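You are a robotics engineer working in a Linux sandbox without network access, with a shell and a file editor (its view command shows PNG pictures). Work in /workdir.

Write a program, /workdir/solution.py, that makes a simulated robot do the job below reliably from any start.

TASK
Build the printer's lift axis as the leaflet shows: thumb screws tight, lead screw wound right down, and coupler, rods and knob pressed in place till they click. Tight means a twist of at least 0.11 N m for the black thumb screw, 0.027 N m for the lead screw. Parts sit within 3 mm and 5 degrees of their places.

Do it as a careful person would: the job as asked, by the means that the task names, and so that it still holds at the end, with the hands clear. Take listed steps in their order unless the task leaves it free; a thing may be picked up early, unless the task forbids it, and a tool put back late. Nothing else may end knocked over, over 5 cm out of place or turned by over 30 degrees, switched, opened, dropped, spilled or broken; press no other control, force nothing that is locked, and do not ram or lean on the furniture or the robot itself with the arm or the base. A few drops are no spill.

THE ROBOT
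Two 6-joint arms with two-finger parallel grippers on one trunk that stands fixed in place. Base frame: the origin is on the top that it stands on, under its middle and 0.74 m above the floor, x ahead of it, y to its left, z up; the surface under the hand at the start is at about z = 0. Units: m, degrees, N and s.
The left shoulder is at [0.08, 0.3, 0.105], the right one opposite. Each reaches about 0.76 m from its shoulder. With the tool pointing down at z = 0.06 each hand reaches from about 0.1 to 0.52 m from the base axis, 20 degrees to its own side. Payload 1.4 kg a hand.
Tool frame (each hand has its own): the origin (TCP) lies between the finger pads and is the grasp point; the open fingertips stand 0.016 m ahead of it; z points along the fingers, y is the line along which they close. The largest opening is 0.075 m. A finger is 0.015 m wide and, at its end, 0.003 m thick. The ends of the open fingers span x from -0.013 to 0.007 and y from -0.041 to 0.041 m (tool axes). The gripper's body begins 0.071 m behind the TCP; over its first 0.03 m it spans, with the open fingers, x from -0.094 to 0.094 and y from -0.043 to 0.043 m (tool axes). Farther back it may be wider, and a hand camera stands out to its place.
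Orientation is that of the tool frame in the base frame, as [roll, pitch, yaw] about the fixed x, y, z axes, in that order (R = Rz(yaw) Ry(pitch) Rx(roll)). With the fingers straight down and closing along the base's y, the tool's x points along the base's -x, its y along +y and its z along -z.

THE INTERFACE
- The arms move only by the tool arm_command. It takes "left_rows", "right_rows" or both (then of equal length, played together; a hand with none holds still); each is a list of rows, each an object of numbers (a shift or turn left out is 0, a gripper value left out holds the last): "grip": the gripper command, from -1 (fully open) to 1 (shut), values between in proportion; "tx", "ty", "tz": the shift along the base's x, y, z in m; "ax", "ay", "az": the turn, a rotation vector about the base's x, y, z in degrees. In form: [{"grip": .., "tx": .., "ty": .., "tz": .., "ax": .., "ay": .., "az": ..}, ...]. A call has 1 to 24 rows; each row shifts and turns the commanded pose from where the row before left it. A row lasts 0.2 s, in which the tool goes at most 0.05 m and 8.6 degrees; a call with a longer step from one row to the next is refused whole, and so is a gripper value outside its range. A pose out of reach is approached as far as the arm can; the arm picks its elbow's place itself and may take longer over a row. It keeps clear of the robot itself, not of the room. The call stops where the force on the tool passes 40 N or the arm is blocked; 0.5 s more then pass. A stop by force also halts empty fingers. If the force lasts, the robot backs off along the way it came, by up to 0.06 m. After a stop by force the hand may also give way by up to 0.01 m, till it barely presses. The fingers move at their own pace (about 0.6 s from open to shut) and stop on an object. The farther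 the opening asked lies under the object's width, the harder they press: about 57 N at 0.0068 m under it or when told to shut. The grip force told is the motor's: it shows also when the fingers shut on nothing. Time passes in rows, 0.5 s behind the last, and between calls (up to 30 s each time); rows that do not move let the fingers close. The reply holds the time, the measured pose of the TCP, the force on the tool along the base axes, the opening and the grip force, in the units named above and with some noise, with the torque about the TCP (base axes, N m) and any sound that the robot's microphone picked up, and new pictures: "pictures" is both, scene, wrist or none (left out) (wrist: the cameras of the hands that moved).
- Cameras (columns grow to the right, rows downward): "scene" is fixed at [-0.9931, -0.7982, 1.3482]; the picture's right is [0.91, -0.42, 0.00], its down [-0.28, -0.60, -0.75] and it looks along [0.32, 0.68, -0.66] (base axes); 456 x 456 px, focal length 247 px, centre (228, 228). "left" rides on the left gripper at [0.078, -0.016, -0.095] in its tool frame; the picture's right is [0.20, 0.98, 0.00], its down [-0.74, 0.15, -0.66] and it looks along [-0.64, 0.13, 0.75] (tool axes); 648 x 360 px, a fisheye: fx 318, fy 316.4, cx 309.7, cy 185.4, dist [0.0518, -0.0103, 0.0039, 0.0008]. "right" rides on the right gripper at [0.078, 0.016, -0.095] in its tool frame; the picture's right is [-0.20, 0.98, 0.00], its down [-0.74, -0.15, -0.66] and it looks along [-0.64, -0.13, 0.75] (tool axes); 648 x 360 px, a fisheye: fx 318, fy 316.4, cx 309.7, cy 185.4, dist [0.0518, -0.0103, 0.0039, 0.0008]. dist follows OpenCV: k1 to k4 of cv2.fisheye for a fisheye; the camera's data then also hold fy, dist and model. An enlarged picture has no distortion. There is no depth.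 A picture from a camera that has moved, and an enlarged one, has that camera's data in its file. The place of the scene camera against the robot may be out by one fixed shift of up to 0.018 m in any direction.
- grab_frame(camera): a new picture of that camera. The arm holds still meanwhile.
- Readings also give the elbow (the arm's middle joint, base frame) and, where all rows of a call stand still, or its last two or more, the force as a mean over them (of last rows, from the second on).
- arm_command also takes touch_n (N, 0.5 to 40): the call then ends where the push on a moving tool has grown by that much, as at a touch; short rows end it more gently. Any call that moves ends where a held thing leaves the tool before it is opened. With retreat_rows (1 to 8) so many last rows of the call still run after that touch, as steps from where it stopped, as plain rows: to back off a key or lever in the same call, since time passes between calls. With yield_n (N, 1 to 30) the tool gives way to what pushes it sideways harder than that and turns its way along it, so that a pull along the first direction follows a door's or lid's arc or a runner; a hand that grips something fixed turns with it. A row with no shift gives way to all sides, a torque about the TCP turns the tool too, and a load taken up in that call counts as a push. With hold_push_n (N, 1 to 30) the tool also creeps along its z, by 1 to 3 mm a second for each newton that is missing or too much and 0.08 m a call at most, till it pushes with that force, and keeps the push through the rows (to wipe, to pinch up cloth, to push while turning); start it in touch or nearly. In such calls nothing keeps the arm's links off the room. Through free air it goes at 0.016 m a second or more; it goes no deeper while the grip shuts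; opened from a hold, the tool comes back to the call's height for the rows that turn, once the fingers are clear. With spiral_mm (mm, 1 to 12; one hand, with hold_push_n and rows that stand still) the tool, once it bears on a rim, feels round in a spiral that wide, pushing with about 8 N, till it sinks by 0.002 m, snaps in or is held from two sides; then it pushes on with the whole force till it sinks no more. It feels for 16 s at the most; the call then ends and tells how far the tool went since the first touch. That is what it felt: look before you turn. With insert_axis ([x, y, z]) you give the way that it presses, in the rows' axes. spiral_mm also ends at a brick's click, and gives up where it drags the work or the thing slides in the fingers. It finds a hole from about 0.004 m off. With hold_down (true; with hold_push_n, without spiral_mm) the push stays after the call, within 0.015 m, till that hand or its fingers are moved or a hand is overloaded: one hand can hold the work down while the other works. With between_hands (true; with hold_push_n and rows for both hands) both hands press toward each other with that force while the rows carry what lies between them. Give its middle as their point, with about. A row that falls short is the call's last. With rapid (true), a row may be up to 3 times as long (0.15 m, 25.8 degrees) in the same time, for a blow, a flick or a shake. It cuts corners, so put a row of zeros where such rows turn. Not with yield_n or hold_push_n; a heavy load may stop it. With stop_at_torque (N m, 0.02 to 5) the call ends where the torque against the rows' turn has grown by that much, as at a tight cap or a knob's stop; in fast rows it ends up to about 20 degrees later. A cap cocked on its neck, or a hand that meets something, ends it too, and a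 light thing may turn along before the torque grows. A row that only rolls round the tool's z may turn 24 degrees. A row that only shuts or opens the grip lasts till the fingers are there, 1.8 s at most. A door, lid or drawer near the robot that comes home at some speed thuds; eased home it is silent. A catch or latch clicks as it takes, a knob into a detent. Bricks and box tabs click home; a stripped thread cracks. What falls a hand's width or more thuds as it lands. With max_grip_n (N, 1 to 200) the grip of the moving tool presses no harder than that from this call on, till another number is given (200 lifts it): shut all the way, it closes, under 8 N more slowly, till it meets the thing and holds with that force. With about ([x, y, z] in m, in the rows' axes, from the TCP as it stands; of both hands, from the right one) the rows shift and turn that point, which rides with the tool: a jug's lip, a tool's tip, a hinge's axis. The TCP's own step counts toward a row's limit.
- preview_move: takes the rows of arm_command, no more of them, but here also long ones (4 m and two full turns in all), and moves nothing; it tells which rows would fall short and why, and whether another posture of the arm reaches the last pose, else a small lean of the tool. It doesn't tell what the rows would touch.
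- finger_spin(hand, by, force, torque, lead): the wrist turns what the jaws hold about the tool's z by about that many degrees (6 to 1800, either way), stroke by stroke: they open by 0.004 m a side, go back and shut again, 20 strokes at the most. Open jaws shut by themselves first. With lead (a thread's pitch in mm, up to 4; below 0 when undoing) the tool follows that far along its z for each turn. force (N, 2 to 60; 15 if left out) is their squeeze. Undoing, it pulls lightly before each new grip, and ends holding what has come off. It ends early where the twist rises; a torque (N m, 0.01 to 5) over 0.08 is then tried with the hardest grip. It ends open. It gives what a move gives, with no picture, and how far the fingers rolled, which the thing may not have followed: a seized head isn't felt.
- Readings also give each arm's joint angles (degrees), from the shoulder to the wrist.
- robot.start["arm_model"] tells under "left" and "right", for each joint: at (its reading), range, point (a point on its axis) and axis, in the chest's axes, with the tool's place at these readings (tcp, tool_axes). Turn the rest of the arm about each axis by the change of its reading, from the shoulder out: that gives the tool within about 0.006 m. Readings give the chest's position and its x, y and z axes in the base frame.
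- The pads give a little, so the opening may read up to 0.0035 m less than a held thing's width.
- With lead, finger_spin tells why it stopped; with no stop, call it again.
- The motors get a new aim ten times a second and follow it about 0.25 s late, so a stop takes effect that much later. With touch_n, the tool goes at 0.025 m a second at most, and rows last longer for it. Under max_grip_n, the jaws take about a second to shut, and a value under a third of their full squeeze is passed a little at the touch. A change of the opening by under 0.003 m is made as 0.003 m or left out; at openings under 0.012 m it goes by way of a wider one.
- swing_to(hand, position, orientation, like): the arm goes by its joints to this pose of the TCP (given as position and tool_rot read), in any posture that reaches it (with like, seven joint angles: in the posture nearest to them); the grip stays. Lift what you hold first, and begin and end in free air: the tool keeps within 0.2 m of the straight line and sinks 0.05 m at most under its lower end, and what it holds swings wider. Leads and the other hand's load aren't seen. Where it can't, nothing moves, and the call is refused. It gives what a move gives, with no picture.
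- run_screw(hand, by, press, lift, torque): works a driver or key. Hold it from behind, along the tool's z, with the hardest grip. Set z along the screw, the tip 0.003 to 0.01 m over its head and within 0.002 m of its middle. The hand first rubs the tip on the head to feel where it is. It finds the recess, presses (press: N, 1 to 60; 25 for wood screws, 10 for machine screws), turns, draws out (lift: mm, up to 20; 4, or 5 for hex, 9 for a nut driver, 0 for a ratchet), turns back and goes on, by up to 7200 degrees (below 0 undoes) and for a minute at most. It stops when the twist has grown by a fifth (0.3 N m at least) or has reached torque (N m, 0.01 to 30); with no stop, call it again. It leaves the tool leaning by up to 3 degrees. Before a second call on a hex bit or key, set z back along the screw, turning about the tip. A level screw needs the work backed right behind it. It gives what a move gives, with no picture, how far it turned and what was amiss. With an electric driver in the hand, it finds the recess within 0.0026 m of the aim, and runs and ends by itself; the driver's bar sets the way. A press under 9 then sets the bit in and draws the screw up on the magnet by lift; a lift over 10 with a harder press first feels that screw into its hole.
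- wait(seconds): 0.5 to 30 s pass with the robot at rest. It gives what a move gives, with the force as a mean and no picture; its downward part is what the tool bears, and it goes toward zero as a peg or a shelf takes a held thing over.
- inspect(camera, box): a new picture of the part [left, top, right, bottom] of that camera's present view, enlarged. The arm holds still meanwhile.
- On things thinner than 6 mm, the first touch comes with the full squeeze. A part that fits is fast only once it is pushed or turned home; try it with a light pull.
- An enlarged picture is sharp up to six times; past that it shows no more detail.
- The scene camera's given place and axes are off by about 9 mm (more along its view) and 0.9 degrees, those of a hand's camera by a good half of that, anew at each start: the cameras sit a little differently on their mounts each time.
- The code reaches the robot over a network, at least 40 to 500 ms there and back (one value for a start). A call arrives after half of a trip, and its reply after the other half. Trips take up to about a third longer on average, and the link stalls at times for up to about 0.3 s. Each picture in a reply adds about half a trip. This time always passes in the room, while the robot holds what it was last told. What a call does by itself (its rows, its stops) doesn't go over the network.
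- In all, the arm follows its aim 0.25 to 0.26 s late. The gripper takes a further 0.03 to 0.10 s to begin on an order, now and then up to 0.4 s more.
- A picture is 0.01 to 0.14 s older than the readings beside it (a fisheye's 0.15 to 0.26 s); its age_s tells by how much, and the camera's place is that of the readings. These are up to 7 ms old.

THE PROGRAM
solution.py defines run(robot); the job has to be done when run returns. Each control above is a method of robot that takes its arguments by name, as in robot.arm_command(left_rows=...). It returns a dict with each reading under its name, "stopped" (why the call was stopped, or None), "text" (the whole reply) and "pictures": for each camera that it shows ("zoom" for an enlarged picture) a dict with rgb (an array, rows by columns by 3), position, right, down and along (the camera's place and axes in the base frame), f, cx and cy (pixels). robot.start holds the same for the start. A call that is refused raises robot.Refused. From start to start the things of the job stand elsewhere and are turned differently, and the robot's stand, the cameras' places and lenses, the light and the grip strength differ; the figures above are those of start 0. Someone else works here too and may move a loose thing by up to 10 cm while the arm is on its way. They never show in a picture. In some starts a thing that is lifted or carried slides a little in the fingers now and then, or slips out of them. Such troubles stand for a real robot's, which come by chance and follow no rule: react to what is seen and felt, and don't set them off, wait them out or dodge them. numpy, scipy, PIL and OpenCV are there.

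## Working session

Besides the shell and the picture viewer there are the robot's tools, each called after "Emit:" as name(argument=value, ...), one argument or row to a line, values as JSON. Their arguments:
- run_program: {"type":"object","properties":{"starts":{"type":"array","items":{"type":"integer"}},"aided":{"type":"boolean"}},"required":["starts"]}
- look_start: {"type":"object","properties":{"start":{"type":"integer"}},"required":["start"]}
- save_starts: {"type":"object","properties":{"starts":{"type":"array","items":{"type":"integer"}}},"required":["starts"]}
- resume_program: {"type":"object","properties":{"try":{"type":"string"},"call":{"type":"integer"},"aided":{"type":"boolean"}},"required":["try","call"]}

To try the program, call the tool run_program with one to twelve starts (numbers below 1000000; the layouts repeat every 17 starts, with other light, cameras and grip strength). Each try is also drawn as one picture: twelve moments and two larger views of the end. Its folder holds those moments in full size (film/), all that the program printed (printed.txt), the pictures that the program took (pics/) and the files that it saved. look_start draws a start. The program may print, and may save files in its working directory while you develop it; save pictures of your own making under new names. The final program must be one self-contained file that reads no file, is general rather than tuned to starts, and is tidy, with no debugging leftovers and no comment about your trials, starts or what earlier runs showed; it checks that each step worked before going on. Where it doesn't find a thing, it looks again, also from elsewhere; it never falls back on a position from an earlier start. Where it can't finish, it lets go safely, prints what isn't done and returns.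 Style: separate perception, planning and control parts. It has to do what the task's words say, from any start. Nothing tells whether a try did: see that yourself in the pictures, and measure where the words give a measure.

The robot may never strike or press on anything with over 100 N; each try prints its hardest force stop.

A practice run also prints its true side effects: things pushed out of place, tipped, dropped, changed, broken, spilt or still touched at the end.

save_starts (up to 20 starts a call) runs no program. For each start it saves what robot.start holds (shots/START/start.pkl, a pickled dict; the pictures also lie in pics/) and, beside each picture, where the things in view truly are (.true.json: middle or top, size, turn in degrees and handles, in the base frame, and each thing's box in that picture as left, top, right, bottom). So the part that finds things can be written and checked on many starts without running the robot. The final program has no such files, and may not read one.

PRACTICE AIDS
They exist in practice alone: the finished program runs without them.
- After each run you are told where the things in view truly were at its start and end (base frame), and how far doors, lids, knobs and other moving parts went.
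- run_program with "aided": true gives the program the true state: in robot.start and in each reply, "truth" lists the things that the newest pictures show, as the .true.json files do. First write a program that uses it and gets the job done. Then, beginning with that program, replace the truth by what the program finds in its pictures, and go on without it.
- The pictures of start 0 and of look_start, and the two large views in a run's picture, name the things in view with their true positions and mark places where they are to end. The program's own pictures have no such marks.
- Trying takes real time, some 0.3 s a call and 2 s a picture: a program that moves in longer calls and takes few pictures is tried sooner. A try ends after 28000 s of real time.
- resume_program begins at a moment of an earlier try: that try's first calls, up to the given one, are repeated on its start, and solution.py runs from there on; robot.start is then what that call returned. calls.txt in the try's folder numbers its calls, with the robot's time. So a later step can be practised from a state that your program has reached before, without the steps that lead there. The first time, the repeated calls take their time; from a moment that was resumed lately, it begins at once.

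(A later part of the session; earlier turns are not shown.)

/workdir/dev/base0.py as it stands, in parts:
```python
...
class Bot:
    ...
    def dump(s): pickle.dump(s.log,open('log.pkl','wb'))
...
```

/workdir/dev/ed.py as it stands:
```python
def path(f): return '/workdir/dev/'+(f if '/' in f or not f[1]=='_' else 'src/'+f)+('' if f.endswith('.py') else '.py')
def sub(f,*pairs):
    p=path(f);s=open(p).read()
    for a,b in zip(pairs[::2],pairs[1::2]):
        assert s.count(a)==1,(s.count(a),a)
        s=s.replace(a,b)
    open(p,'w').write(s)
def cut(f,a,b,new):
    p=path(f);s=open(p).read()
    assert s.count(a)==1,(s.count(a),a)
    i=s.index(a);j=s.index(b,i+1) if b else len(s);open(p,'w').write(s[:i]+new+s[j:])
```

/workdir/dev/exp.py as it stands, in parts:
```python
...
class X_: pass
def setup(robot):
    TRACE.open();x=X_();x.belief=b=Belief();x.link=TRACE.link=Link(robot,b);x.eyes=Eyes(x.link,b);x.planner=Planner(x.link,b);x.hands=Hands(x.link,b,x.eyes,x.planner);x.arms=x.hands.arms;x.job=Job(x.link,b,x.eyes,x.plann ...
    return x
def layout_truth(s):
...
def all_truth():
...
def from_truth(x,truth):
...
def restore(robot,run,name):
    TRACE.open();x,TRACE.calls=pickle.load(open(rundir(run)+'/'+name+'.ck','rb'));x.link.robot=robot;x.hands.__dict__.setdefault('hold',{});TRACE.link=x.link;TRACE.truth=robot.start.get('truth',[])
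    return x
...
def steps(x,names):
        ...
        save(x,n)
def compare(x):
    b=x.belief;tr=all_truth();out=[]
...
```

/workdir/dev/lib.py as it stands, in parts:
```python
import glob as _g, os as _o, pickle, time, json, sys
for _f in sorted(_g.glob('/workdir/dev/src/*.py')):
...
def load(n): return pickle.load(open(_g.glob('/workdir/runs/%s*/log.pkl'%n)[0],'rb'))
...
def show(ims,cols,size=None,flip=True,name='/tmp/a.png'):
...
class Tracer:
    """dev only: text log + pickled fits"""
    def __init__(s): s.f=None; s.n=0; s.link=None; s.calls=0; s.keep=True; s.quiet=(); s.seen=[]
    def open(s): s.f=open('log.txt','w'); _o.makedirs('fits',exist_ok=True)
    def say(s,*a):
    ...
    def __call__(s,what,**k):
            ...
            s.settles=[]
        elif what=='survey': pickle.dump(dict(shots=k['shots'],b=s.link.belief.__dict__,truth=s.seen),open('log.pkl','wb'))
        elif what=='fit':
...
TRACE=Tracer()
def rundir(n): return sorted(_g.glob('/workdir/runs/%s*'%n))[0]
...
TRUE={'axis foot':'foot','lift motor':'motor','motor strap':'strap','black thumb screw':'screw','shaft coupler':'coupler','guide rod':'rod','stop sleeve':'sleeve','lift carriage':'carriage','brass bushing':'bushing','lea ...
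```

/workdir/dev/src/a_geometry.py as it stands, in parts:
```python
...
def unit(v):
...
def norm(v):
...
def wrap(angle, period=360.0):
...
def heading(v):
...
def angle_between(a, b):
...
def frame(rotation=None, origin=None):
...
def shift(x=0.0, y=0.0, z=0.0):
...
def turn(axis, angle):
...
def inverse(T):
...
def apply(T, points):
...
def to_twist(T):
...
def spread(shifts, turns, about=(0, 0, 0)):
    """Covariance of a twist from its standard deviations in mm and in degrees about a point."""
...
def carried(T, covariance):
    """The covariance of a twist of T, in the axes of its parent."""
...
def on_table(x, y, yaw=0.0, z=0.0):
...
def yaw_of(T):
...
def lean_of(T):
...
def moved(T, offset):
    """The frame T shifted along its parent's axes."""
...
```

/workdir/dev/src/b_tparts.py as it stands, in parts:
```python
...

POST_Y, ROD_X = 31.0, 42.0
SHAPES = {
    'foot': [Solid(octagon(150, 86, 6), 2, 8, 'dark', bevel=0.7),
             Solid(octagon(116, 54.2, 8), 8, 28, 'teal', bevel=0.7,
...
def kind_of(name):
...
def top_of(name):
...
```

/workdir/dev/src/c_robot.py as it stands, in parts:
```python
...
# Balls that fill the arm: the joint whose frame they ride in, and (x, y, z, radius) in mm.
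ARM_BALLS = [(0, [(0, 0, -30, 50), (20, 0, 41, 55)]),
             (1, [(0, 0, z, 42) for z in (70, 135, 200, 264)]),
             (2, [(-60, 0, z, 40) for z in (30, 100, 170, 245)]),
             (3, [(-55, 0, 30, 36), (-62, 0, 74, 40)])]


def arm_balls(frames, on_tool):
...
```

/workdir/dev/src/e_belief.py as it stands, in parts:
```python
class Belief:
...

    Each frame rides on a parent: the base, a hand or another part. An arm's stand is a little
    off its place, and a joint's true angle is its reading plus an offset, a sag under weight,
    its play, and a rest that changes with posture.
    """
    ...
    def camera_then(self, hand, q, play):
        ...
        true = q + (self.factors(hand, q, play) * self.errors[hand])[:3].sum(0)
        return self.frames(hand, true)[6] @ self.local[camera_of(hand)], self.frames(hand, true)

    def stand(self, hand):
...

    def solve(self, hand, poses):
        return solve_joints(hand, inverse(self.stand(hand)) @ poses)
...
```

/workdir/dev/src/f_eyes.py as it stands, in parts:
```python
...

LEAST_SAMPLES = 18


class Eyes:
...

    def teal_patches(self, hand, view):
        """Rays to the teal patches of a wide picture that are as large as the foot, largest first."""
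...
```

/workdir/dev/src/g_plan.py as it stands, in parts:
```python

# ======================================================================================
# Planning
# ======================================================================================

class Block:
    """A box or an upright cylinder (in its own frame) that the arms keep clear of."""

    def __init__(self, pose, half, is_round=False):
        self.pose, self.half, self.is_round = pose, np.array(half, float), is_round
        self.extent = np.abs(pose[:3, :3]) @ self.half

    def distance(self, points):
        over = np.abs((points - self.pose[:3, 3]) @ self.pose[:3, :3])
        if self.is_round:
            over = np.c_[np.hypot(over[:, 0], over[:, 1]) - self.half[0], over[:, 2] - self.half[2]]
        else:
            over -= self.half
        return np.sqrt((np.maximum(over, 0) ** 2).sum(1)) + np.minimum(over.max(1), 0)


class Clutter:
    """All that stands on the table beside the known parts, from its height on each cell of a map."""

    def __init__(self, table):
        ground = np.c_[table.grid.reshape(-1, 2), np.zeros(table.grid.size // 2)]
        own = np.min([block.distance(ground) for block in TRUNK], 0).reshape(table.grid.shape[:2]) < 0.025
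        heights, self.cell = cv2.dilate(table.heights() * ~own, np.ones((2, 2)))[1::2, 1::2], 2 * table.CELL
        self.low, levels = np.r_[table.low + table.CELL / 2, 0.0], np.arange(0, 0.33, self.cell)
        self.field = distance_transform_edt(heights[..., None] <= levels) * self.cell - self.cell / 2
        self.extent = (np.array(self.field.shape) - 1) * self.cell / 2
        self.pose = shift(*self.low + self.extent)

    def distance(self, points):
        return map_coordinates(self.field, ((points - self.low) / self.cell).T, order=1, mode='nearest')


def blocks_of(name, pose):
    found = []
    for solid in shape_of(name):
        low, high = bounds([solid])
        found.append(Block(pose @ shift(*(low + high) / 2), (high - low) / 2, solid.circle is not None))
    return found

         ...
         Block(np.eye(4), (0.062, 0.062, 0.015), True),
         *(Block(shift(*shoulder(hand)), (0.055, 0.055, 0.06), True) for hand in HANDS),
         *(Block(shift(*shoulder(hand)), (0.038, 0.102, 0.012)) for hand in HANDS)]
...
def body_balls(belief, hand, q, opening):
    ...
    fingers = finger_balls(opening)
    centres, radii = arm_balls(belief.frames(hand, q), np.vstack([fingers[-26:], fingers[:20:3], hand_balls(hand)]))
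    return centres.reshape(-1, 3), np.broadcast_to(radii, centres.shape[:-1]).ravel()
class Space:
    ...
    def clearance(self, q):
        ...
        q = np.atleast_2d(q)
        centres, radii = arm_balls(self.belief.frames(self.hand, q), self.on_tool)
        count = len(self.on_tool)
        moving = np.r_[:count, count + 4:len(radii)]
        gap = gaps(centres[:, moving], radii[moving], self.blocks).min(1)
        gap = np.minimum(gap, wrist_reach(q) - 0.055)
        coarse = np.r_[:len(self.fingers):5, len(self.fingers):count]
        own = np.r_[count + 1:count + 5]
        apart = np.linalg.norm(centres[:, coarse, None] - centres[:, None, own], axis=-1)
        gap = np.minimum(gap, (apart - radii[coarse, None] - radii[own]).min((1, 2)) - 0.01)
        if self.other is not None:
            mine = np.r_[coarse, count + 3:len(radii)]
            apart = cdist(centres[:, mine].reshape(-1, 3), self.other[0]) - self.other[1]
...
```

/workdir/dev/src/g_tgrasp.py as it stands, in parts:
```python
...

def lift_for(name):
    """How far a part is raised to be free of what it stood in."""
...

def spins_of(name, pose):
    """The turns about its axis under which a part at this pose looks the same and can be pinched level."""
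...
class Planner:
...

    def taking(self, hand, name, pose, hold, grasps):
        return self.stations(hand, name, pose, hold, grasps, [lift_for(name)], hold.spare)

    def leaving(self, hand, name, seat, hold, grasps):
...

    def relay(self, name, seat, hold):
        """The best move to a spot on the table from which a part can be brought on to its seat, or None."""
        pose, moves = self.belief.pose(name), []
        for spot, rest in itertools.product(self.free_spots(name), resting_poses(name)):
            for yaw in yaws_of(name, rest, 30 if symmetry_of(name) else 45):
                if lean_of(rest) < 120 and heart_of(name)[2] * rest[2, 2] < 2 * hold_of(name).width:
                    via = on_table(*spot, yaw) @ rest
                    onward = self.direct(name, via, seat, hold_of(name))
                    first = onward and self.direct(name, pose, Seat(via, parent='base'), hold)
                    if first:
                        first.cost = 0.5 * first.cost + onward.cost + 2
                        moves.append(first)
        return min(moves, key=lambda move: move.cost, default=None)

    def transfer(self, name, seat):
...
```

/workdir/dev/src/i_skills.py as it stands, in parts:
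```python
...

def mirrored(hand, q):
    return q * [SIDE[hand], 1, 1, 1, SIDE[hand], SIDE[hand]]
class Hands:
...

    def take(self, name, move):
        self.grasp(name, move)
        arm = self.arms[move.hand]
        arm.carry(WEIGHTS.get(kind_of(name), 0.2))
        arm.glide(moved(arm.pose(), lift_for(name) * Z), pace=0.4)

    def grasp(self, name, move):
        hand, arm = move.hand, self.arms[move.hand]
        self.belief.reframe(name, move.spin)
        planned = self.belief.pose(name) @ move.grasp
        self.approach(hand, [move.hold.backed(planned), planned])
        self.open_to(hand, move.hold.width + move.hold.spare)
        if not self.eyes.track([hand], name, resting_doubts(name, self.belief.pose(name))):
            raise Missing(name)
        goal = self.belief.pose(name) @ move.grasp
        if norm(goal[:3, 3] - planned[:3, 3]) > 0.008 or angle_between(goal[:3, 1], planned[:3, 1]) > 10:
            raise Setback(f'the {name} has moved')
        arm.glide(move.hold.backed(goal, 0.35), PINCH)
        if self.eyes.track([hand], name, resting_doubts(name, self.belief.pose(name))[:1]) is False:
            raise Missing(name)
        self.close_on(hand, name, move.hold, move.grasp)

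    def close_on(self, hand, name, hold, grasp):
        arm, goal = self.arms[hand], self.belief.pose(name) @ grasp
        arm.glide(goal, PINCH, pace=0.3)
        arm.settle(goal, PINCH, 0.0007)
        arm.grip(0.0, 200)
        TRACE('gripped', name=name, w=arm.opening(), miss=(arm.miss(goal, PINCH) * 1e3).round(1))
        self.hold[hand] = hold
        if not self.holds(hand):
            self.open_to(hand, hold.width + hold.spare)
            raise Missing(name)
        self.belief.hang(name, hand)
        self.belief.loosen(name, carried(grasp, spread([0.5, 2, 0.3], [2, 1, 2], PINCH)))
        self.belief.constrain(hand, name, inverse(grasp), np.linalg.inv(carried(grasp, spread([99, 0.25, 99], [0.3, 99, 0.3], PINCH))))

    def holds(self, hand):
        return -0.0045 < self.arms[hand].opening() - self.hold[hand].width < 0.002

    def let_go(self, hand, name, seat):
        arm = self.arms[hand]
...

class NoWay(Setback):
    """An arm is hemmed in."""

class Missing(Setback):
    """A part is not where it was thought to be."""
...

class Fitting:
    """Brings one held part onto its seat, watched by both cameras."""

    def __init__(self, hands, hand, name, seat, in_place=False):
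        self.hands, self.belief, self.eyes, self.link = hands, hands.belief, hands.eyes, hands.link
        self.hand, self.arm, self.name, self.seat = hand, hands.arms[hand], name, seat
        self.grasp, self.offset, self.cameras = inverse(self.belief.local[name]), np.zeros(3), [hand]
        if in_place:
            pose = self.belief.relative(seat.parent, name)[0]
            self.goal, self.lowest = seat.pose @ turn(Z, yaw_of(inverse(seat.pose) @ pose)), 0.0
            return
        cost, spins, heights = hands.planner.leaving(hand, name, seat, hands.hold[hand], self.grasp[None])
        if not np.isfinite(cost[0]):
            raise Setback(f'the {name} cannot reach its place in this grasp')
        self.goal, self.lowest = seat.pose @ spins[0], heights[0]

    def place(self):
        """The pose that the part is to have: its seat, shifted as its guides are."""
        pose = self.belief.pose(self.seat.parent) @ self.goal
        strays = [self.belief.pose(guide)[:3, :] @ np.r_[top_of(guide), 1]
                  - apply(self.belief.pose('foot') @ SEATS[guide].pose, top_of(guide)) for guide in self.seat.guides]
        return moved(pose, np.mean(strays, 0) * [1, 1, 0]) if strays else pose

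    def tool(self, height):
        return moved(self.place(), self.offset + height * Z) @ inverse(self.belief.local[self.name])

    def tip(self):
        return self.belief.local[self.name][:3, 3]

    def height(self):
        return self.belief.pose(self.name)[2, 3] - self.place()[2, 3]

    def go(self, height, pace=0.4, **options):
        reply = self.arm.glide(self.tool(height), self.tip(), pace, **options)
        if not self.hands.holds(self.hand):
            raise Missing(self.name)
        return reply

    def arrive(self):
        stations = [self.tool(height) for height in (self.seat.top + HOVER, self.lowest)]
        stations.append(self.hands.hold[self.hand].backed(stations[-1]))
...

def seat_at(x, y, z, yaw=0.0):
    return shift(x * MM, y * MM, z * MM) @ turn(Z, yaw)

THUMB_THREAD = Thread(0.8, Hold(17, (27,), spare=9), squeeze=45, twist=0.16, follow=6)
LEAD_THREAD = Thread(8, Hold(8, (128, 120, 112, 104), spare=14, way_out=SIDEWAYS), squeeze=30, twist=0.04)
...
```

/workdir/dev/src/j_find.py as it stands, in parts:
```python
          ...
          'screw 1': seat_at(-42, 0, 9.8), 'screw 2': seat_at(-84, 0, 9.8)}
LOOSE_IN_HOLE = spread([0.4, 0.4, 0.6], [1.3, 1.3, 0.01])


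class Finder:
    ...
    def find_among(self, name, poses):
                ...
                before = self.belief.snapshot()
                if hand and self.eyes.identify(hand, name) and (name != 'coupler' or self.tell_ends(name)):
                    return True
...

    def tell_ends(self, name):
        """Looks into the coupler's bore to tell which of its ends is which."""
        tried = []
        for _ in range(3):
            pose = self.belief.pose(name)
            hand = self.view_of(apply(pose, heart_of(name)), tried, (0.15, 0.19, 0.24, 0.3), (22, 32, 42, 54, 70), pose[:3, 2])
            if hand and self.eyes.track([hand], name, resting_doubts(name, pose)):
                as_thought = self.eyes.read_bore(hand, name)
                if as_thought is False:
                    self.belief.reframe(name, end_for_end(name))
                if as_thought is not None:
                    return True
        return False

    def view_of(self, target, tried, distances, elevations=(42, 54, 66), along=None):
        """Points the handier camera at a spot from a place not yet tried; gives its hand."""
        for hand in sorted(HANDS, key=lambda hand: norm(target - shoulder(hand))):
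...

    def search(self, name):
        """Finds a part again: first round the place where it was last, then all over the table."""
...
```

```bash
cd /tmp;cat > /tmp/t3.py <<'E'
import sys;sys.path.insert(0,'/workdir/dev')
from exp import *
x,_=pickle.load(open('/workdir/runs/028_start16/survey.ck','rb'));b=x.belief
b.put('motor','base',on_table(.153,.347,23),spread(1,1))
d=load('028_start16')
x.planner.clutter=[Clutter(TableMap(b,d['shots'],known=b.parts()))]
hold=hold_of('motor');G,_=hold.grasps(0);pose=b.pose('motor');S=spins_of('motor',pose)
print(b.stand('left'),b.errors['left'][0])
for g in G[:len(G)//2]:
    out=[]
    for s in S:
        T=pose@s@g;q=b.solve('left',T[None]);sp=Space(b,'left',x.planner.blocks('motor'),0.055);sp0=Space(b,'left',[],0.055)
        if np.isnan(q).any(): out.append('nan');continue
        out.append('%s sl%.0f c%.0f/%.0f wr%.0f'%(q[0].round().astype(int).tolist(),sp.slack(q)[0],sp.clearance(q)[0]*1e3,sp0.clearance(q)[0]*1e3,wrist_reach(q)[0]*1e3))
    print(round(np.degrees(np.arcsin(g[0,2]))),' | '.join(out))
print(x.planner.taking('left','motor',pose,hold,G)[0])
print(x.planner.leaving('left','motor',SEATS['motor'],hold,G)[0])
E
python3 /tmp/t3.py
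```

```text
[[ 0.9998  0.     -0.0188  0.0248]
 [-0.      1.      0.001   0.0041]
 [ 0.0188 -0.001   0.9998 -0.0033]
 [ 0.      0.      0.      1.    ]] [-0.2346 -0.0844  0.6618  4.731   0.648  -1.2496]
-44 [26, 19, 129, 77, -2, 2] sl16 c-18/-18 wr235 | [87, 8, 142, 71, 17, -20] sl22 c-5/-5 wr184 | [-166, -18, 165, 76, 7, -7] sl-18 c-79/-79 wr72 | [-37, 4, 147, 69, -20, 23] sl23 c-30/-30 wr163
-38 [26, 13, 131, 75, -2, 2] sl18 c-26/-26 wr224 | [85, 1, 143, 70, 16, -23] sl23 c-12/-12 wr174 | [-168, -30, 164, 82, 7, -9] sl-20 c-89/-89 wr61 | [-35, -3, 148, 69, -19, 27] sl23 c-35/-35 wr154
-32 [26, 6, 134, 73, -2, 2] sl20 c-32/-32 wr212 | [83, -6, 145, 70, 15, -27] sl23 c-18/-18 wr163 | [-171, -41, 163, 88, 7, -12] sl-23 c-90/-90 wr49 | [-32, -11, 149, 70, -17, 31] sl23 c-39/-39 wr144
-26 [26, 0, 136, 71, -2, 3] sl22 c-39/-39 wr198 | [80, -13, 146, 69, 13, -31] sl23 c-24/-24 wr151 | [-176, -51, 162, 93, 8, -17] sl-28 c-81/-81 wr35 | [-29, -18, 150, 70, -15, 36] sl23 c-43/-43 wr133
-20 [27, -7, 139, 69, -2, 3] sl24 c-44/-44 wr183 | [77, -20, 147, 69, 11, -35] sl23 c-29/-29 wr139 | [170, -61, 160, 97, 11, -31] sl-4 c-70/-70 wr21 | [-24, -25, 150, 71, -13, 41] sl22 c-46/-46 wr121
-10 [27, -19, 143, 67, -1, 4] sl26 c-49/-49 wr156 | [68, -31, 149, 70, 6, -44] sl23 c-37/-37 wr118 | [71, -72, 156, 89, 6, -132] sl-13 c-65/-65 wr15 | [-14, -36, 151, 72, -8, 53] sl21 c-48/-48 wr103
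0 [28, -32, 147, 66, -1, 5] sl27 c-50/-50 wr127 | [56, -40, 150, 71, -1, -57] sl22 c-42/-42 wr99 | [39, -59, 154, 86, -1, -164] sl-45 c-57/-57 wr42 | [2, -43, 151, 74, 0, 69] sl19 c-48/-48 wr89
10 [30, -45, 151, 66, 1, 7] sl25 c-47/-47 wr96 | [38, -46, 150, 73, -10, -74] sl19 c-44/-44 wr86 | [32, -45, 150, 85, -2, -171] sl-52 c-46/-46 wr72 | [22, -45, 150, 76, 10, 89] sl17 c-46/-46 wr83
20 [33, -60, 154, 67, 3, 10] sl22 c-45/-45 wr65 | [17, -44, 150, 77, -20, -96] sl16 c-45/-45 wr84 | [29, -31, 147, 85, -3, -174] sl-55 c-33/-33 wr103 | [43, -41, 149, 79, 18, 111] sl5 c-42/-42 wr89
26 [37, -68, 155, 69, 5, 13] sl20 c-50/-50 wr46 | [5, -40, 150, 80, -25, -110] sl9 c-43/-43 wr87 | [28, -24, 144, 86, -3, -176] sl-56 c-27/-27 wr122 | [54, -36, 149, 82, 21, 123] sl-6 c-38/-38 wr97
32 [46, -77, 156, 71, 11, 20] sl11 c-58/-58 wr29 | [-6, -35, 150, 83, -28, -123] sl-3 c-42/-42 wr95 | [28, -16, 142, 87, -3, -176] sl-57 c-22/-22 wr140 | [62, -29, 148, 84, 23, 133] sl-17 c-34/-34 wr107
38 [75, -81, 157, 79, 28, 46] sl7 c-61/-61 wr14 | [-14, -28, 149, 85, -29, -134] sl-15 c-41/-41 wr104 | [27, -9, 140, 88, -3, -177] sl-58 c-16/-16 wr157 | [69, -23, 147, 85, 25, 142] sl-25 c-30/-30 wr119
44 [149, -58, 160, 106, 34, 135] sl-18 c-53/-53 wr14 | [-21, -20, 149, 86, -30, -143] sl-24 c-41/-41 wr115 | [27, -2, 137, 90, -3, -178] sl-58 c-10/-10 wr174 | [74, -15, 146, 87, 25, 149] sl-32 c-26/-26 wr132
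[inf inf inf inf inf inf inf inf inf inf inf inf inf inf inf inf inf inf inf inf inf inf inf inf inf inf]
[   inf    inf    inf    inf    inf 0.6761 0.4434 0.6173 0.9776 1.3046    inf    inf    inf    inf    inf    inf    inf 1.0438 0.4467 0.2988 0.4168 0.7444 1.0539    inf    inf    inf]
```

```bash
cd /tmp;cat > /tmp/t3.py <<'E'
import sys;sys.path.insert(0,'/workdir/dev')
from exp import *
ims=[]
for run in ('028_start16','028_start5'):
  d=load(run);b=Belief();b.__dict__.update(d['b'])
  for k,s in enumerate(d['shots'][:16]):
    C=inverse(b.camera_then(s.hand,*s.readings[s.hand][:2])[0]);o=OTHER[s.hand]
    F=C@b.camera_then(o,*s.readings[o][:2])[1];c,r=arm_balls(F,hand_balls(o)[:0])
    if not s.view.holds(s.view.project(c[1]),40) or c[1,2]<0.1: continue
    im=cv2.resize(s.view.rgb,None,fx=3,fy=3,interpolation=cv2.INTER_CUBIC);im=(255*(im/255.)**0.6).astype(np.uint8)
    for p,rr in zip(c,r):
        u=unit(np.cross(p,Z));v=unit(np.cross(p,u));a=np.linspace(0,6.3,40)[:,None]
        cv2.polylines(im,[(s.view.project(p+rr*(np.cos(a)*u+np.sin(a)*v))*3+1).astype(np.int32)],True,(0,255,0),1)
    x,y=(s.view.project(c[2])*3).astype(int);im=np.pad(im,((300,300),(300,300),(0,0)))[y:y+600,x:x+600];ims.append(im);print(run,k)
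show(ims[:6],3,500)
E
python3 /tmp/t3.py
```

```text
Traceback (most recent call last):
  File "/tmp/t3.py", line 15, in <module>
    show(ims[:6],3,500)
    ~~~~^^^^^^^^^^^^^^^
  File "/workdir/dev/lib.py", line 18, in show
    cv2.imwrite(name,mont([np.ascontiguousarray(i[::-1,::-1,::-1] if flip else i[...,::-1]) for i in ims],cols,size))
                     ~~~~^^^^^^^^^^^^^^^^^^^^^^^^^^^^^^^^^^^^^^^^^^^^^^^^^^^^^^^^^^^^^^^^^^^^^^^^^^^^^^^^^^^^^^^^^^^
  File "/workdir/dev/mont.py", line 4, in mont
    h=max(i.shape[0] for i in ims);w=max(i.shape[1] for i in ims)
ValueError: max() iterable argument is empty
```

View /tmp/a.png

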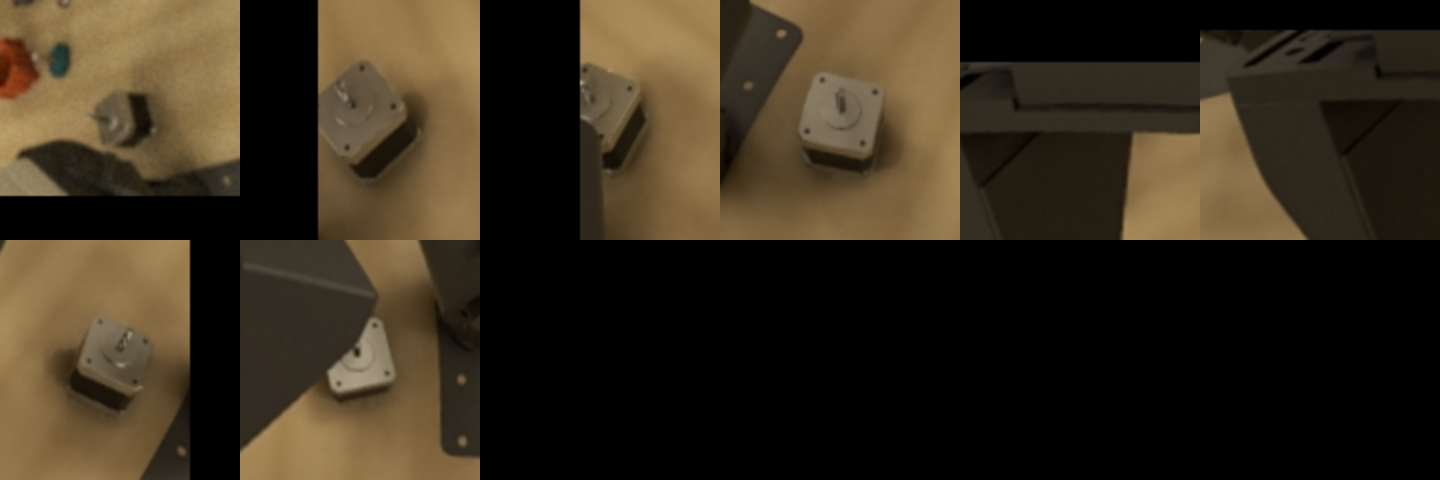

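```bash
cd /workdir; grep CHECKPOINT runs/028_start16/log.txt; cat > solution.py <<'E'
import sys; sys.path.insert(0,'/workdir/dev')
from exp import *
@guarded
def run(robot):
    x=restore(robot,'028_start16','survey');b=x.belief;out=[]
    b.put('motor','base',on_table(.153,.347,23),spread(1,1))
    for post in ([0,-26,100,78,0,0],[85,-26,100,78,0,0]):
        x.hands.park('right');x.hands.assume('left',np.array(post,float))
        for tz in (0.09,0.22):
            t=np.array([0.08,0.3,tz])
            q,c=x.planner.lookouts('right',t,(0.25,0.3,0.36),(5,12,20,30),along=Y)
            if x.hands.take_post('right',q,c):
                s=x.eyes.shot('right');C=inverse(b.pose('right camera'))
                v=x.eyes.close('right',apply(C,t+0.09*BALL_POINTS))
                out.append((s.view,v,C,b.frames('left',b.true_joints('left'))))
    pickle.dump(out,open('arm.pkl','wb'))
    x.hands.park('right')
E
```

```text
[187 328] CHECKPOINT survey 187
```

Emit:
resume_program(
  try="028_start16",
  call=187,
  aided=true,
)

```text
start 16: the program ran to its end; ended at 362 s after 18 calls; force stops 0; side effects: none; picture: runs/033_start16/film.png
truly, at the start (base frame, m): axis foot middle [0.219, 0.089, 0.023], turned -162.0 degrees; motor strap middle [0.352, 0.25, 0.004], turned -70.0 degrees; stop sleeve middle [0.327, -0.09, 0.03], turned -162.0 degrees; brass bushing middle [0.385, 0.102, 0.012], turned -127.0 degrees; stop sleeve middle [0.301, 0.378, 0.03], turned -69.0 degrees; brass bushing middle [0.407, 0.184, 0.012], turned -72.0 degrees; lift carriage middle [0.323, -0.183, 0.01], turned -24.0 degrees; top block middle [0.205, -0.094, 0.009], turned 109.0 degrees; black thumb screw middle [0.455, -0.169, 0.009], turned -60.0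 degrees; guide rod middle [0.412, -0.036, 0.09], turned 90.0 degrees; black thumb screw middle [0.446, -0.259, 0.009], turned -146.0 degrees; guide rod middle [0.412, -0.078, 0.09], turned 90.0 degrees; shaft coupler middle [0.279, 0.23, 0.01], turned 37.0 degrees; lead screw middle [0.412, -0.12, 0.073], turned 90.0 degrees; jog knob middle [0.456, 0.167, 0.009], turned -62.0 degrees; filament drive wheel middle [0.38, 0.472, 0.009], turned 90.0 degrees
truly, at the end (base frame, m): axis foot middle [0.219, 0.089, 0.023], turned -162.0 degrees; motor strap middle [0.352, 0.25, 0.004], turned -70.0 degrees; brass bushing middle [0.385, 0.102, 0.012], turned -127.0 degrees; stop sleeve middle [0.301, 0.378, 0.03], turned -69.0 degrees; brass bushing middle [0.407, 0.184, 0.012], turned -72.0 degrees; lift carriage middle [0.323, -0.183, 0.01], turned -24.0 degrees; top block middle [0.205, -0.094, 0.009], turned 109.0 degrees; black thumb screw middle [0.455, -0.169, 0.009], turned -60.0 degrees; guide rod middle [0.412, -0.036, 0.09], turned 90.0 degrees; black thumb screw middle [0.446, -0.259, 0.009], turned -146.0 degrees; shaft coupler middle [0.279, 0.23, 0.01], turned 37.0 degrees; jog knob middle [0.456, 0.167, 0.009], turned -62.0 degrees; output carrier middle [0.247, 0.485, 0.018], turned -105.0 degrees; ring gear middle [0.264, 0.576, 0.015], turned -82.0 degrees; output bearing middle [0.317, 0.472, 0.004], turned 90.0 degrees; gearbox cover middle [0.374, 0.559, 0.007], turned -100.0 degrees
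```

```bash
cd /tmp;cat /workdir/runs/033_start16/log.txt | tail -5; cat > /tmp/t3.py <<'E'
import sys;sys.path.insert(0,'/workdir/dev')
from exp import *
ims=[]
for w,v,C,F in pickle.load(open(rundir('033')+'/arm.pkl','rb')):
    c,r=arm_balls(C@F,hand_balls('left')[:0]);im=(255*(v.rgb/255.)**0.6).astype(np.uint8)
    for p,rr in zip(c,r):
        u=unit(np.cross(p,Z));u2=unit(np.cross(p,u));a=np.linspace(0,6.3,40)[:,None]
        cv2.polylines(im,[(v.project(p+rr*(np.cos(a)*u+np.sin(a)*u2))).astype(np.int32)],True,(0,255,0),1)
        cv2.circle(im,tuple(v.project(p).astype(int)),3,(255,0,0),-1)
    ims.append(im)
show(ims,2,700)
E
python3 /tmp/t3.py
```

```text
(no output)
```

View /tmp/a.png

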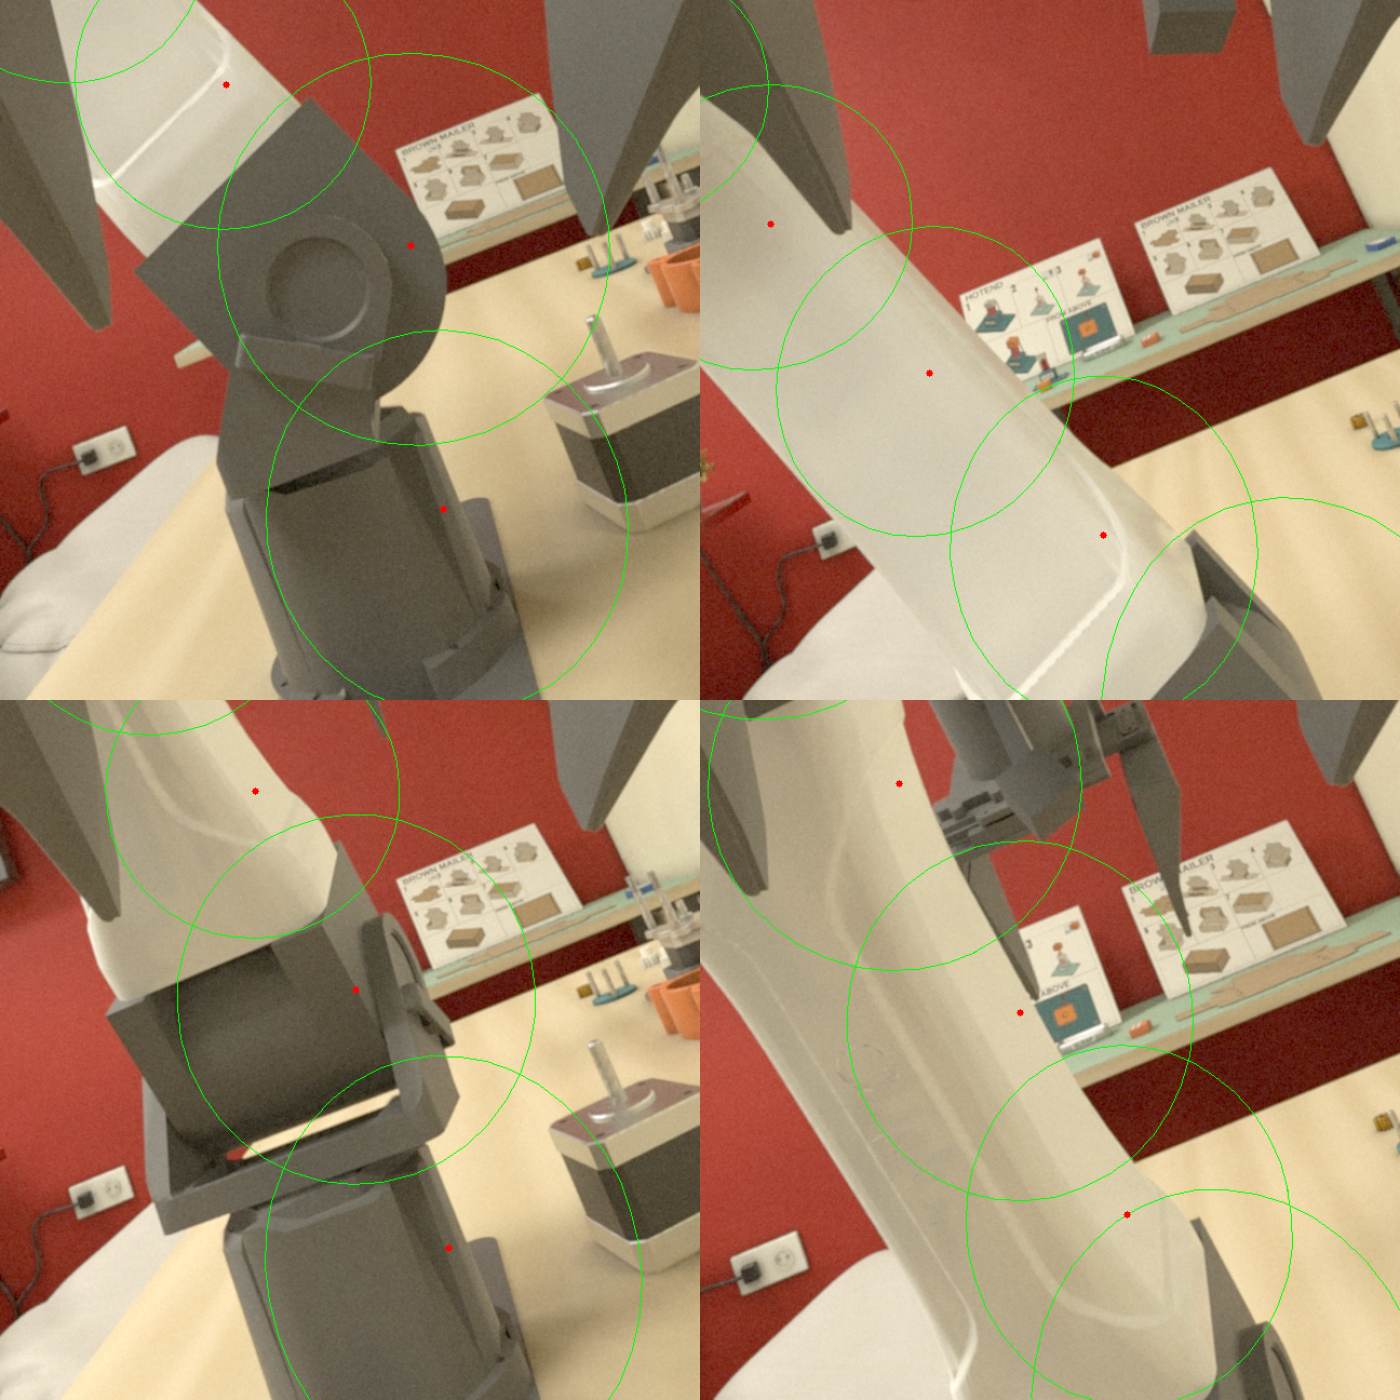

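```bash
cd /workdir/dev; python3 - <<'E'
from ed import *
sub('c_robot','''ARM_BALLS = [(0, [(0, 0, -30, 50), (20, 0, 41, 55)]),
             (1, [(0, 0, z, 42) for z in (70, 135, 200, 264)]),''','''ARM_BALLS = [(0, [(0, 0, -30, 42), (20, -15, 41, 40), (20, 15, 41, 40)]),
             (1, [(0, 0, z, 38) for z in (50, 100, 150, 205)] + [(0, 0, 264, 42)]),''',
'''             (3, [(-55, 0, 30, 36), (-62, 0, 74, 40)])]
''','''             (3, [(-55, 0, 30, 36), (-62, 0, 74, 40)])]
BELOW_ELBOW = 7
''')
sub('e_belief','''        return self.frames(hand, true)[6] @ self.local[camera_of(hand)], self.frames(hand, true)
''','''        return self.frames(hand, true)[6] @ self.local[camera_of(hand)], self.links(hand, true)
''','''    def solve(self, hand, poses):''','''    def links(self, hand, q):
        """Frames of the arm's bodies, which lead from the drawn shoulder to the true tool."""
        tool = self.frames(hand, q)[..., 6, :, :]
        drawn = solve_joints(hand, tool)
        frames = chain(hand, np.where(np.isnan(drawn).any(-1, keepdims=True), q, drawn))
        frames[..., 6, :, :] = tool
        return frames

    def solve(self, hand, poses):''','''Each frame rides on a parent: the base, a hand or another part. An arm's stand is a little
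    off its place, and a joint's true angle''','''Each frame rides on a parent: the base, a hand or another part. An arm moves as if its stand
    were a little off its place, and a joint's true angle''','''is its reading plus an offset, a sag under weight,
    its play, and a rest''','''is its reading plus an offset, a sag under
    weight, its play, and a rest''')
sub('g_plan',"(0.055, 0.055, 0.06), True)","(0.044, 0.044, 0.064), True)",
"arm_balls(belief.frames(hand, q), np.vstack","arm_balls(belief.links(hand, q), np.vstack",
'''        centres, radii = arm_balls(self.belief.frames(self.hand, q), self.on_tool)
        count = len(self.on_tool)
        moving = np.r_[:count, count + 4:len(radii)]
''','''        centres, radii = arm_balls(self.belief.links(self.hand, q), self.on_tool)
        count = len(self.on_tool)
        moving = np.r_[:count, count + BELOW_ELBOW:len(radii)]
''',"own = np.r_[count + 1:count + 5]","own = count + np.arange(BELOW_ELBOW)",
"radii[own]).min((1, 2)) - 0.01)","radii[own]).min((1, 2)) - 0.006)","mine = np.r_[coarse, count + 3:len(radii)]","mine = np.r_[coarse, count + BELOW_ELBOW - 2:len(radii)]")
E
cd /tmp;cat > /tmp/t4.py <<'E'
import sys;sys.path.insert(0,'/workdir/dev')
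from exp import *
x,_=pickle.load(open('/workdir/runs/028_start16/survey.ck','rb'));b=x.belief
b.put('motor','base',on_table(.153,.347,23),spread(1,1))
d=load('028_start16')
x.planner.clutter=[Clutter(TableMap(b,d['shots'],known=b.parts()))]
hold=hold_of('motor');G,_=hold.grasps(0);pose=b.pose('motor')
print(x.planner.taking('left','motor',pose,hold,G)[0])
m=x.planner.transfer('motor',SEATS['motor']);print(m and (m.hand,m.cost,180-lean_of(m.grasp),m.seat is SEATS['motor']))
E
python3 /tmp/t4.py
```

```text
[2.176  1.6929 1.3017 1.0508 1.2961    inf    inf    inf    inf    inf    inf    inf    inf 2.1951 1.7196 1.3389 1.0953 1.3141    inf    inf    inf    inf    inf    inf    inf    inf]
('left', np.float64(2.6078993271510766), 19.99999999999997, True)
```

```bash
cd /workdir/dev; python3 - <<'E'
from ed import *
# ---- clutter can be erased
cut('g_plan',"class Clutter:","def blocks_of",'''class Clutter:
    """All that stands on the table beside the known parts, from its height on each cell of a map."""

    def __init__(self, table):
        self.cell, self.ground = 2 * table.CELL, table.grid[1::2, 1::2] - table.CELL / 2
        self.heights = cv2.dilate(table.heights(), np.ones((2, 2)))[1::2, 1::2]
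        self.low, self.levels = np.r_[self.ground[0, 0], 0.0], np.arange(0, 0.33, self.cell)
        self.extent = (np.r_[self.heights.shape, len(self.levels)] - 1) * self.cell / 2
        self.pose = shift(*self.low + self.extent)
        self.erase(TRUNK, 0.03)

    def erase(self, blocks, margin):
        """Takes the cells under and round known things out of the clutter."""
        ground = np.c_[self.ground.reshape(-1, 2), np.zeros(self.heights.size)]
        self.heights[np.min([block.distance(ground) for block in blocks], 0).reshape(self.heights.shape) < margin] = 0
        self.field = distance_transform_edt(self.heights[..., None] <= self.levels) * self.cell - self.cell / 2

    def distance(self, points):
        return map_coordinates(self.field, ((points - self.low) / self.cell).T, order=1, mode='nearest')


''')
# ---- planner
cut('g_tgrasp',"def lift_for(","def spins_of(","")
sub('g_tgrasp','''    def taking(self, hand, name, pose, hold, grasps):
        return self.stations(hand, name, pose, hold, grasps, [lift_for(name)], hold.spare)
''','''    def lift_for(self, name):
        """How far a part is raised to be free of what it stands in."""
        if self.belief.parent[name] == 'foot':
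            return SEATS[name].top + HOVER - self.misfit(name)[0][2]
        return 0.032 if name in RACKED else 0.02

    def misfit(self, name):
        """How far a part on the foot lies from its seat, and by what angle it is turned from it."""
        T = inverse(SEATS[name].pose) @ self.belief.local[name]
        turned = wrap(yaw_of(T), 360 / symmetry_of(name)) if symmetry_of(name) else 0.0
        return apply(T, middle_of(name)) - middle_of(name), float(np.hypot(lean_of(T), turned))

    def taking(self, hand, name, pose, hold, grasps):
        return self.stations(hand, name, pose, hold, grasps, [self.lift_for(name)], hold.spare)
''',
'''    def relay(self, name, seat, hold):
        """The best move to a spot on the table from which a part can be brought on to its seat, or None."""
        pose, moves = self.belief.pose(name), []
        for spot, rest in itertools.product(self.free_spots(name), resting_poses(name)):
            for yaw in yaws_of(name, rest, 30 if symmetry_of(name) else 45):
                if lean_of(rest) < 120 and heart_of(name)[2] * rest[2, 2] < 2 * hold_of(name).width:
                    via = on_table(*spot, yaw) @ rest
                    onward = self.direct(name, via, seat, hold_of(name))
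                    first = onward and self.direct(name, pose, Seat(via, parent='base'), hold)
                    if first:
                        first.cost = 0.5 * first.cost + onward.cost + 2
                        moves.append(first)
        return min(moves, key=lambda move: move.cost, default=None)
''','''    def rests(self, name):
        """Steady poses for a part on free spots of the table."""
        return [on_table(*spot, yaw) @ rest for spot, rest in itertools.product(self.free_spots(name), resting_poses(name))
                if lean_of(rest) < 120 and heart_of(name)[2] * rest[2, 2] < 2 * hold_of(name).width
                for yaw in yaws_of(name, rest, 30 if symmetry_of(name) else 45)]

    def relay(self, name, seat, hold):
        """The best move to a spot on the table from which a part can be brought on to its seat, or None."""
        pose, moves = self.belief.pose(name), []
        for via in self.rests(name):
            onward = self.direct(name, via, seat, hold_of(name))
            first = onward and self.direct(name, pose, Seat(via, parent='base'), hold)
            if first:
                first.cost = 0.5 * first.cost + onward.cost + 2
                moves.append(first)
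        return min(moves, key=lambda move: move.cost, default=None)

    def refuge(self, hand, name, hold):
        """The best place to set a held part down: on the table or in its hole of the stand."""
        seats = [Seat(pose, parent='base', fall=16) for pose in self.rests(name)]
        if name in RACKED and 'stand' in self.belief.local:
            seats.append(Seat(RACKED[name], [(top_of('stand')[2] - RACKED[name][2, 3]) / MM], fall=5, parent='stand'))
        costs = [self.leaving(hand, name, seat, hold, inverse(self.belief.local[name])[None])[0][0] for seat in seats]
        return seats[int(np.argmin(costs))]

    def strain(self, foot):
        """The cost of the hardest part to fit with the foot at a pose; round parts can be fitted from any side."""
        before, worst = self.belief.snapshot(), 0.0
        self.belief.local['foot'] = foot
        for name, seat in SEATS.items():
            if symmetry_of(name) and worst < np.inf:
                grasps, costs = hold_of(name).grasps(0.0)
                worst = max(worst, min((costs + self.leaving(hand, name, seat, hold_of(name), grasps)[0]).min() for hand in HANDS))
            self.belief.put(name, 'foot', seat.pose, spread(1, 1))
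        self.belief.go_back(before)
        return worst

    def foot_site(self):
        """A pose a little way off at which the foot serves better than where it stands, or None."""
        foot, balls = self.belief.pose('foot'), part_balls('foot')
        best = (min(self.strain(foot), 99) - 1.5, None)
        ways = [(0, 0)] + [0.03 * np.array([np.cos(a), np.sin(a)]) for a in np.radians(np.arange(0, 360, 60))]
        for way, angle in itertools.product(ways, (0, 22, -22)) if best[0] > 4 else ():
            site = moved(foot, np.r_[way, 0.0]) @ turn(Z, angle)
            if gaps(apply(site, balls[:, :3] * [1, 1, 0]) + 0.01 * Z, 0.0, self.blocks('foot') + TRUNK).min() > 0.0095:
                best = min(best, (self.strain(site) + 10 * norm(way) + abs(angle) / 100, site), key=lambda option: option[0])
        return best[1]
''')
# ---- skills
cut('i_skills',"PECKS = ","def mirrored",'''

def pecks_for(name):
    """Small changes of a part's pose by which it is tried at a narrow place, in their order."""
    near, far = ([shift(radius * np.cos(a), radius * np.sin(a)) for a in np.radians([0, 180, 90, 270]) + radius / MM]
                 for radius in (1.3 * MM, 2.4 * MM))
    turns = [turn(Z, angle) for angle in (1.6, -1.6, 3, -3) if symmetry_of(name)]
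    return [np.eye(4)] * 2 + turns[:2] + near + turns[2:] + far


''')
cut('i_skills',"    def take(self, name, move):","class NoWay",'''    def take(self, name, move):
        arm, lift = self.arms[move.hand], self.planner.lift_for(name)
        self.grasp(name, move)
        arm.carry(WEIGHTS.get(kind_of(name), 0.2))
        arm.glide(moved(arm.pose(), lift * Z), pace=0.4)

    def grasp(self, name, move):
        hand, arm = move.hand, self.arms[move.hand]
        self.belief.reframe(name, move.spin)
        planned, doubts = self.belief.pose(name) @ move.grasp, resting_doubts(name, self.belief.pose(name))
        self.approach(hand, [move.hold.backed(planned), planned])
        self.open_to(hand, move.hold.width + move.hold.spare)
        seen = self.eyes.track([hand], name, doubts)
        if seen is False:
            raise Missing(name)
        goal = self.belief.pose(name) @ move.grasp
        if norm(goal[:3, 3] - planned[:3, 3]) > 0.008 or angle_between(goal[:3, 1], planned[:3, 1]) > 10:
            raise Setback(f'the {name} has moved')
        arm.glide(move.hold.backed(goal, 0.35), PINCH)
        if self.eyes.track([hand], name, doubts[:1] if seen else doubts) is False:
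            arm.glide(move.hold.backed(goal), PINCH)
            raise Missing(name)
        self.close_on(hand, name, move.hold, move.grasp)

    def close_on(self, hand, name, hold, grasp):
        arm, goal = self.arms[hand], self.belief.pose(name) @ grasp
        arm.glide(goal, PINCH, pace=0.3)
        arm.settle(goal, PINCH, 0.0007)
        arm.grip(0.0, 200)
        TRACE('gripped', name=name, w=arm.opening(), miss=(arm.miss(goal, PINCH) * 1e3).round(1))
        self.hold[hand] = hold
        if not self.holds(hand):
            self.open_to(hand, hold.width + hold.spare)
            arm.glide(hold.backed(goal), PINCH)
            raise Missing(name)
        self.belief.hang(name, hand)
        self.belief.loosen(name, carried(grasp, spread([0.5, 2, 0.3], [2, 1, 2], PINCH)))
        self.belief.constrain(hand, name, inverse(grasp), np.linalg.inv(carried(grasp, spread([99, 0.25, 99], [0.3, 99, 0.3], PINCH))))

    def holds(self, hand):
        return -0.0045 < self.arms[hand].opening() - self.hold[hand].width < 0.002

    def let_go(self, hand, name, parent):
        arm = self.arms[hand]
        arm.grip(self.hold[hand].width + SPARE_TO_LEAVE, 200)
        self.belief.hang(name, parent)
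        arm.carry(0.0)
        arm.glide(self.hold[hand].backed(arm.pose()))

    def dropped(self, hand):
        """The part that has slipped out of a hand, if any."""
        name = self.belief.held_by(hand)
        if name:
            self.link.call('wait', seconds=1.0)
            if self.arms[hand].opening() < 0.5 * self.hold[hand].width:
                self.belief.hang(name, 'base')
                self.arms[hand].carry(0.0)
                return name
        return None


''')
cut('i_skills',"class Fitting:","def seat_at(",'''class Fitting:
    """Brings one held part onto its seat, watched by both cameras."""

    def __init__(self, hands, hand, name, seat, in_place=False):
        self.hands, self.belief, self.eyes, self.link = hands, hands.belief, hands.eyes, hands.link
        self.hand, self.arm, self.name, self.seat = hand, hands.arms[hand], name, seat
        self.grasp, self.offset, self.cameras = inverse(self.belief.local[name]), np.eye(4), [hand]
        self.clicks = self.link.clicks
        if in_place:
            pose = self.belief.relative(seat.parent, name)[0]
            self.goal, self.lowest = seat.pose @ turn(Z, yaw_of(inverse(seat.pose) @ pose)), 0.0
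            return
        cost, spins, heights = hands.planner.leaving(hand, name, seat, hands.hold[hand], self.grasp[None])
        if not np.isfinite(cost[0]):
            raise BadGrasp(f'the {name} cannot reach its place in this grasp')
        self.goal, self.lowest = seat.pose @ spins[0], heights[0]

    def place(self):
        """The pose that the part is to have: its seat, shifted as its guides are."""
        pose = self.belief.pose(self.seat.parent) @ self.goal
        strays = [apply(self.belief.pose(guide) - self.belief.pose('foot') @ SEATS[guide].pose, top_of(guide))
                  for guide in self.seat.guides]
        return moved(pose, np.mean(strays, 0) * [1, 1, 0]) if strays else pose

    def tool(self, height):
        return moved(self.place() @ self.offset, height * Z) @ inverse(self.belief.local[self.name])

    def tip(self):
        return self.belief.local[self.name][:3, 3]

    def height(self):
        return self.belief.pose(self.name)[2, 3] - self.place()[2, 3]

    def go(self, height, pace=0.4, **options):
        reply = self.arm.glide(self.tool(height), self.tip(), pace, **options)
        if not self.hands.holds(self.hand):
            raise Setback(f'the {self.name} is not in the fingers as it was')
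        return reply

    def arrive(self):
        stations = [self.tool(height) for height in (self.seat.top + HOVER, self.lowest)]
        stations.append(self.hands.hold[self.hand].backed(stations[-1]))
        target = self.place()[:3, 3] + (self.seat.top + 0.006) * Z
        along = stations[0][:3, 1] if is_long(self.name) else None
        postures = self.belief.solve(self.hand, np.array(stations))
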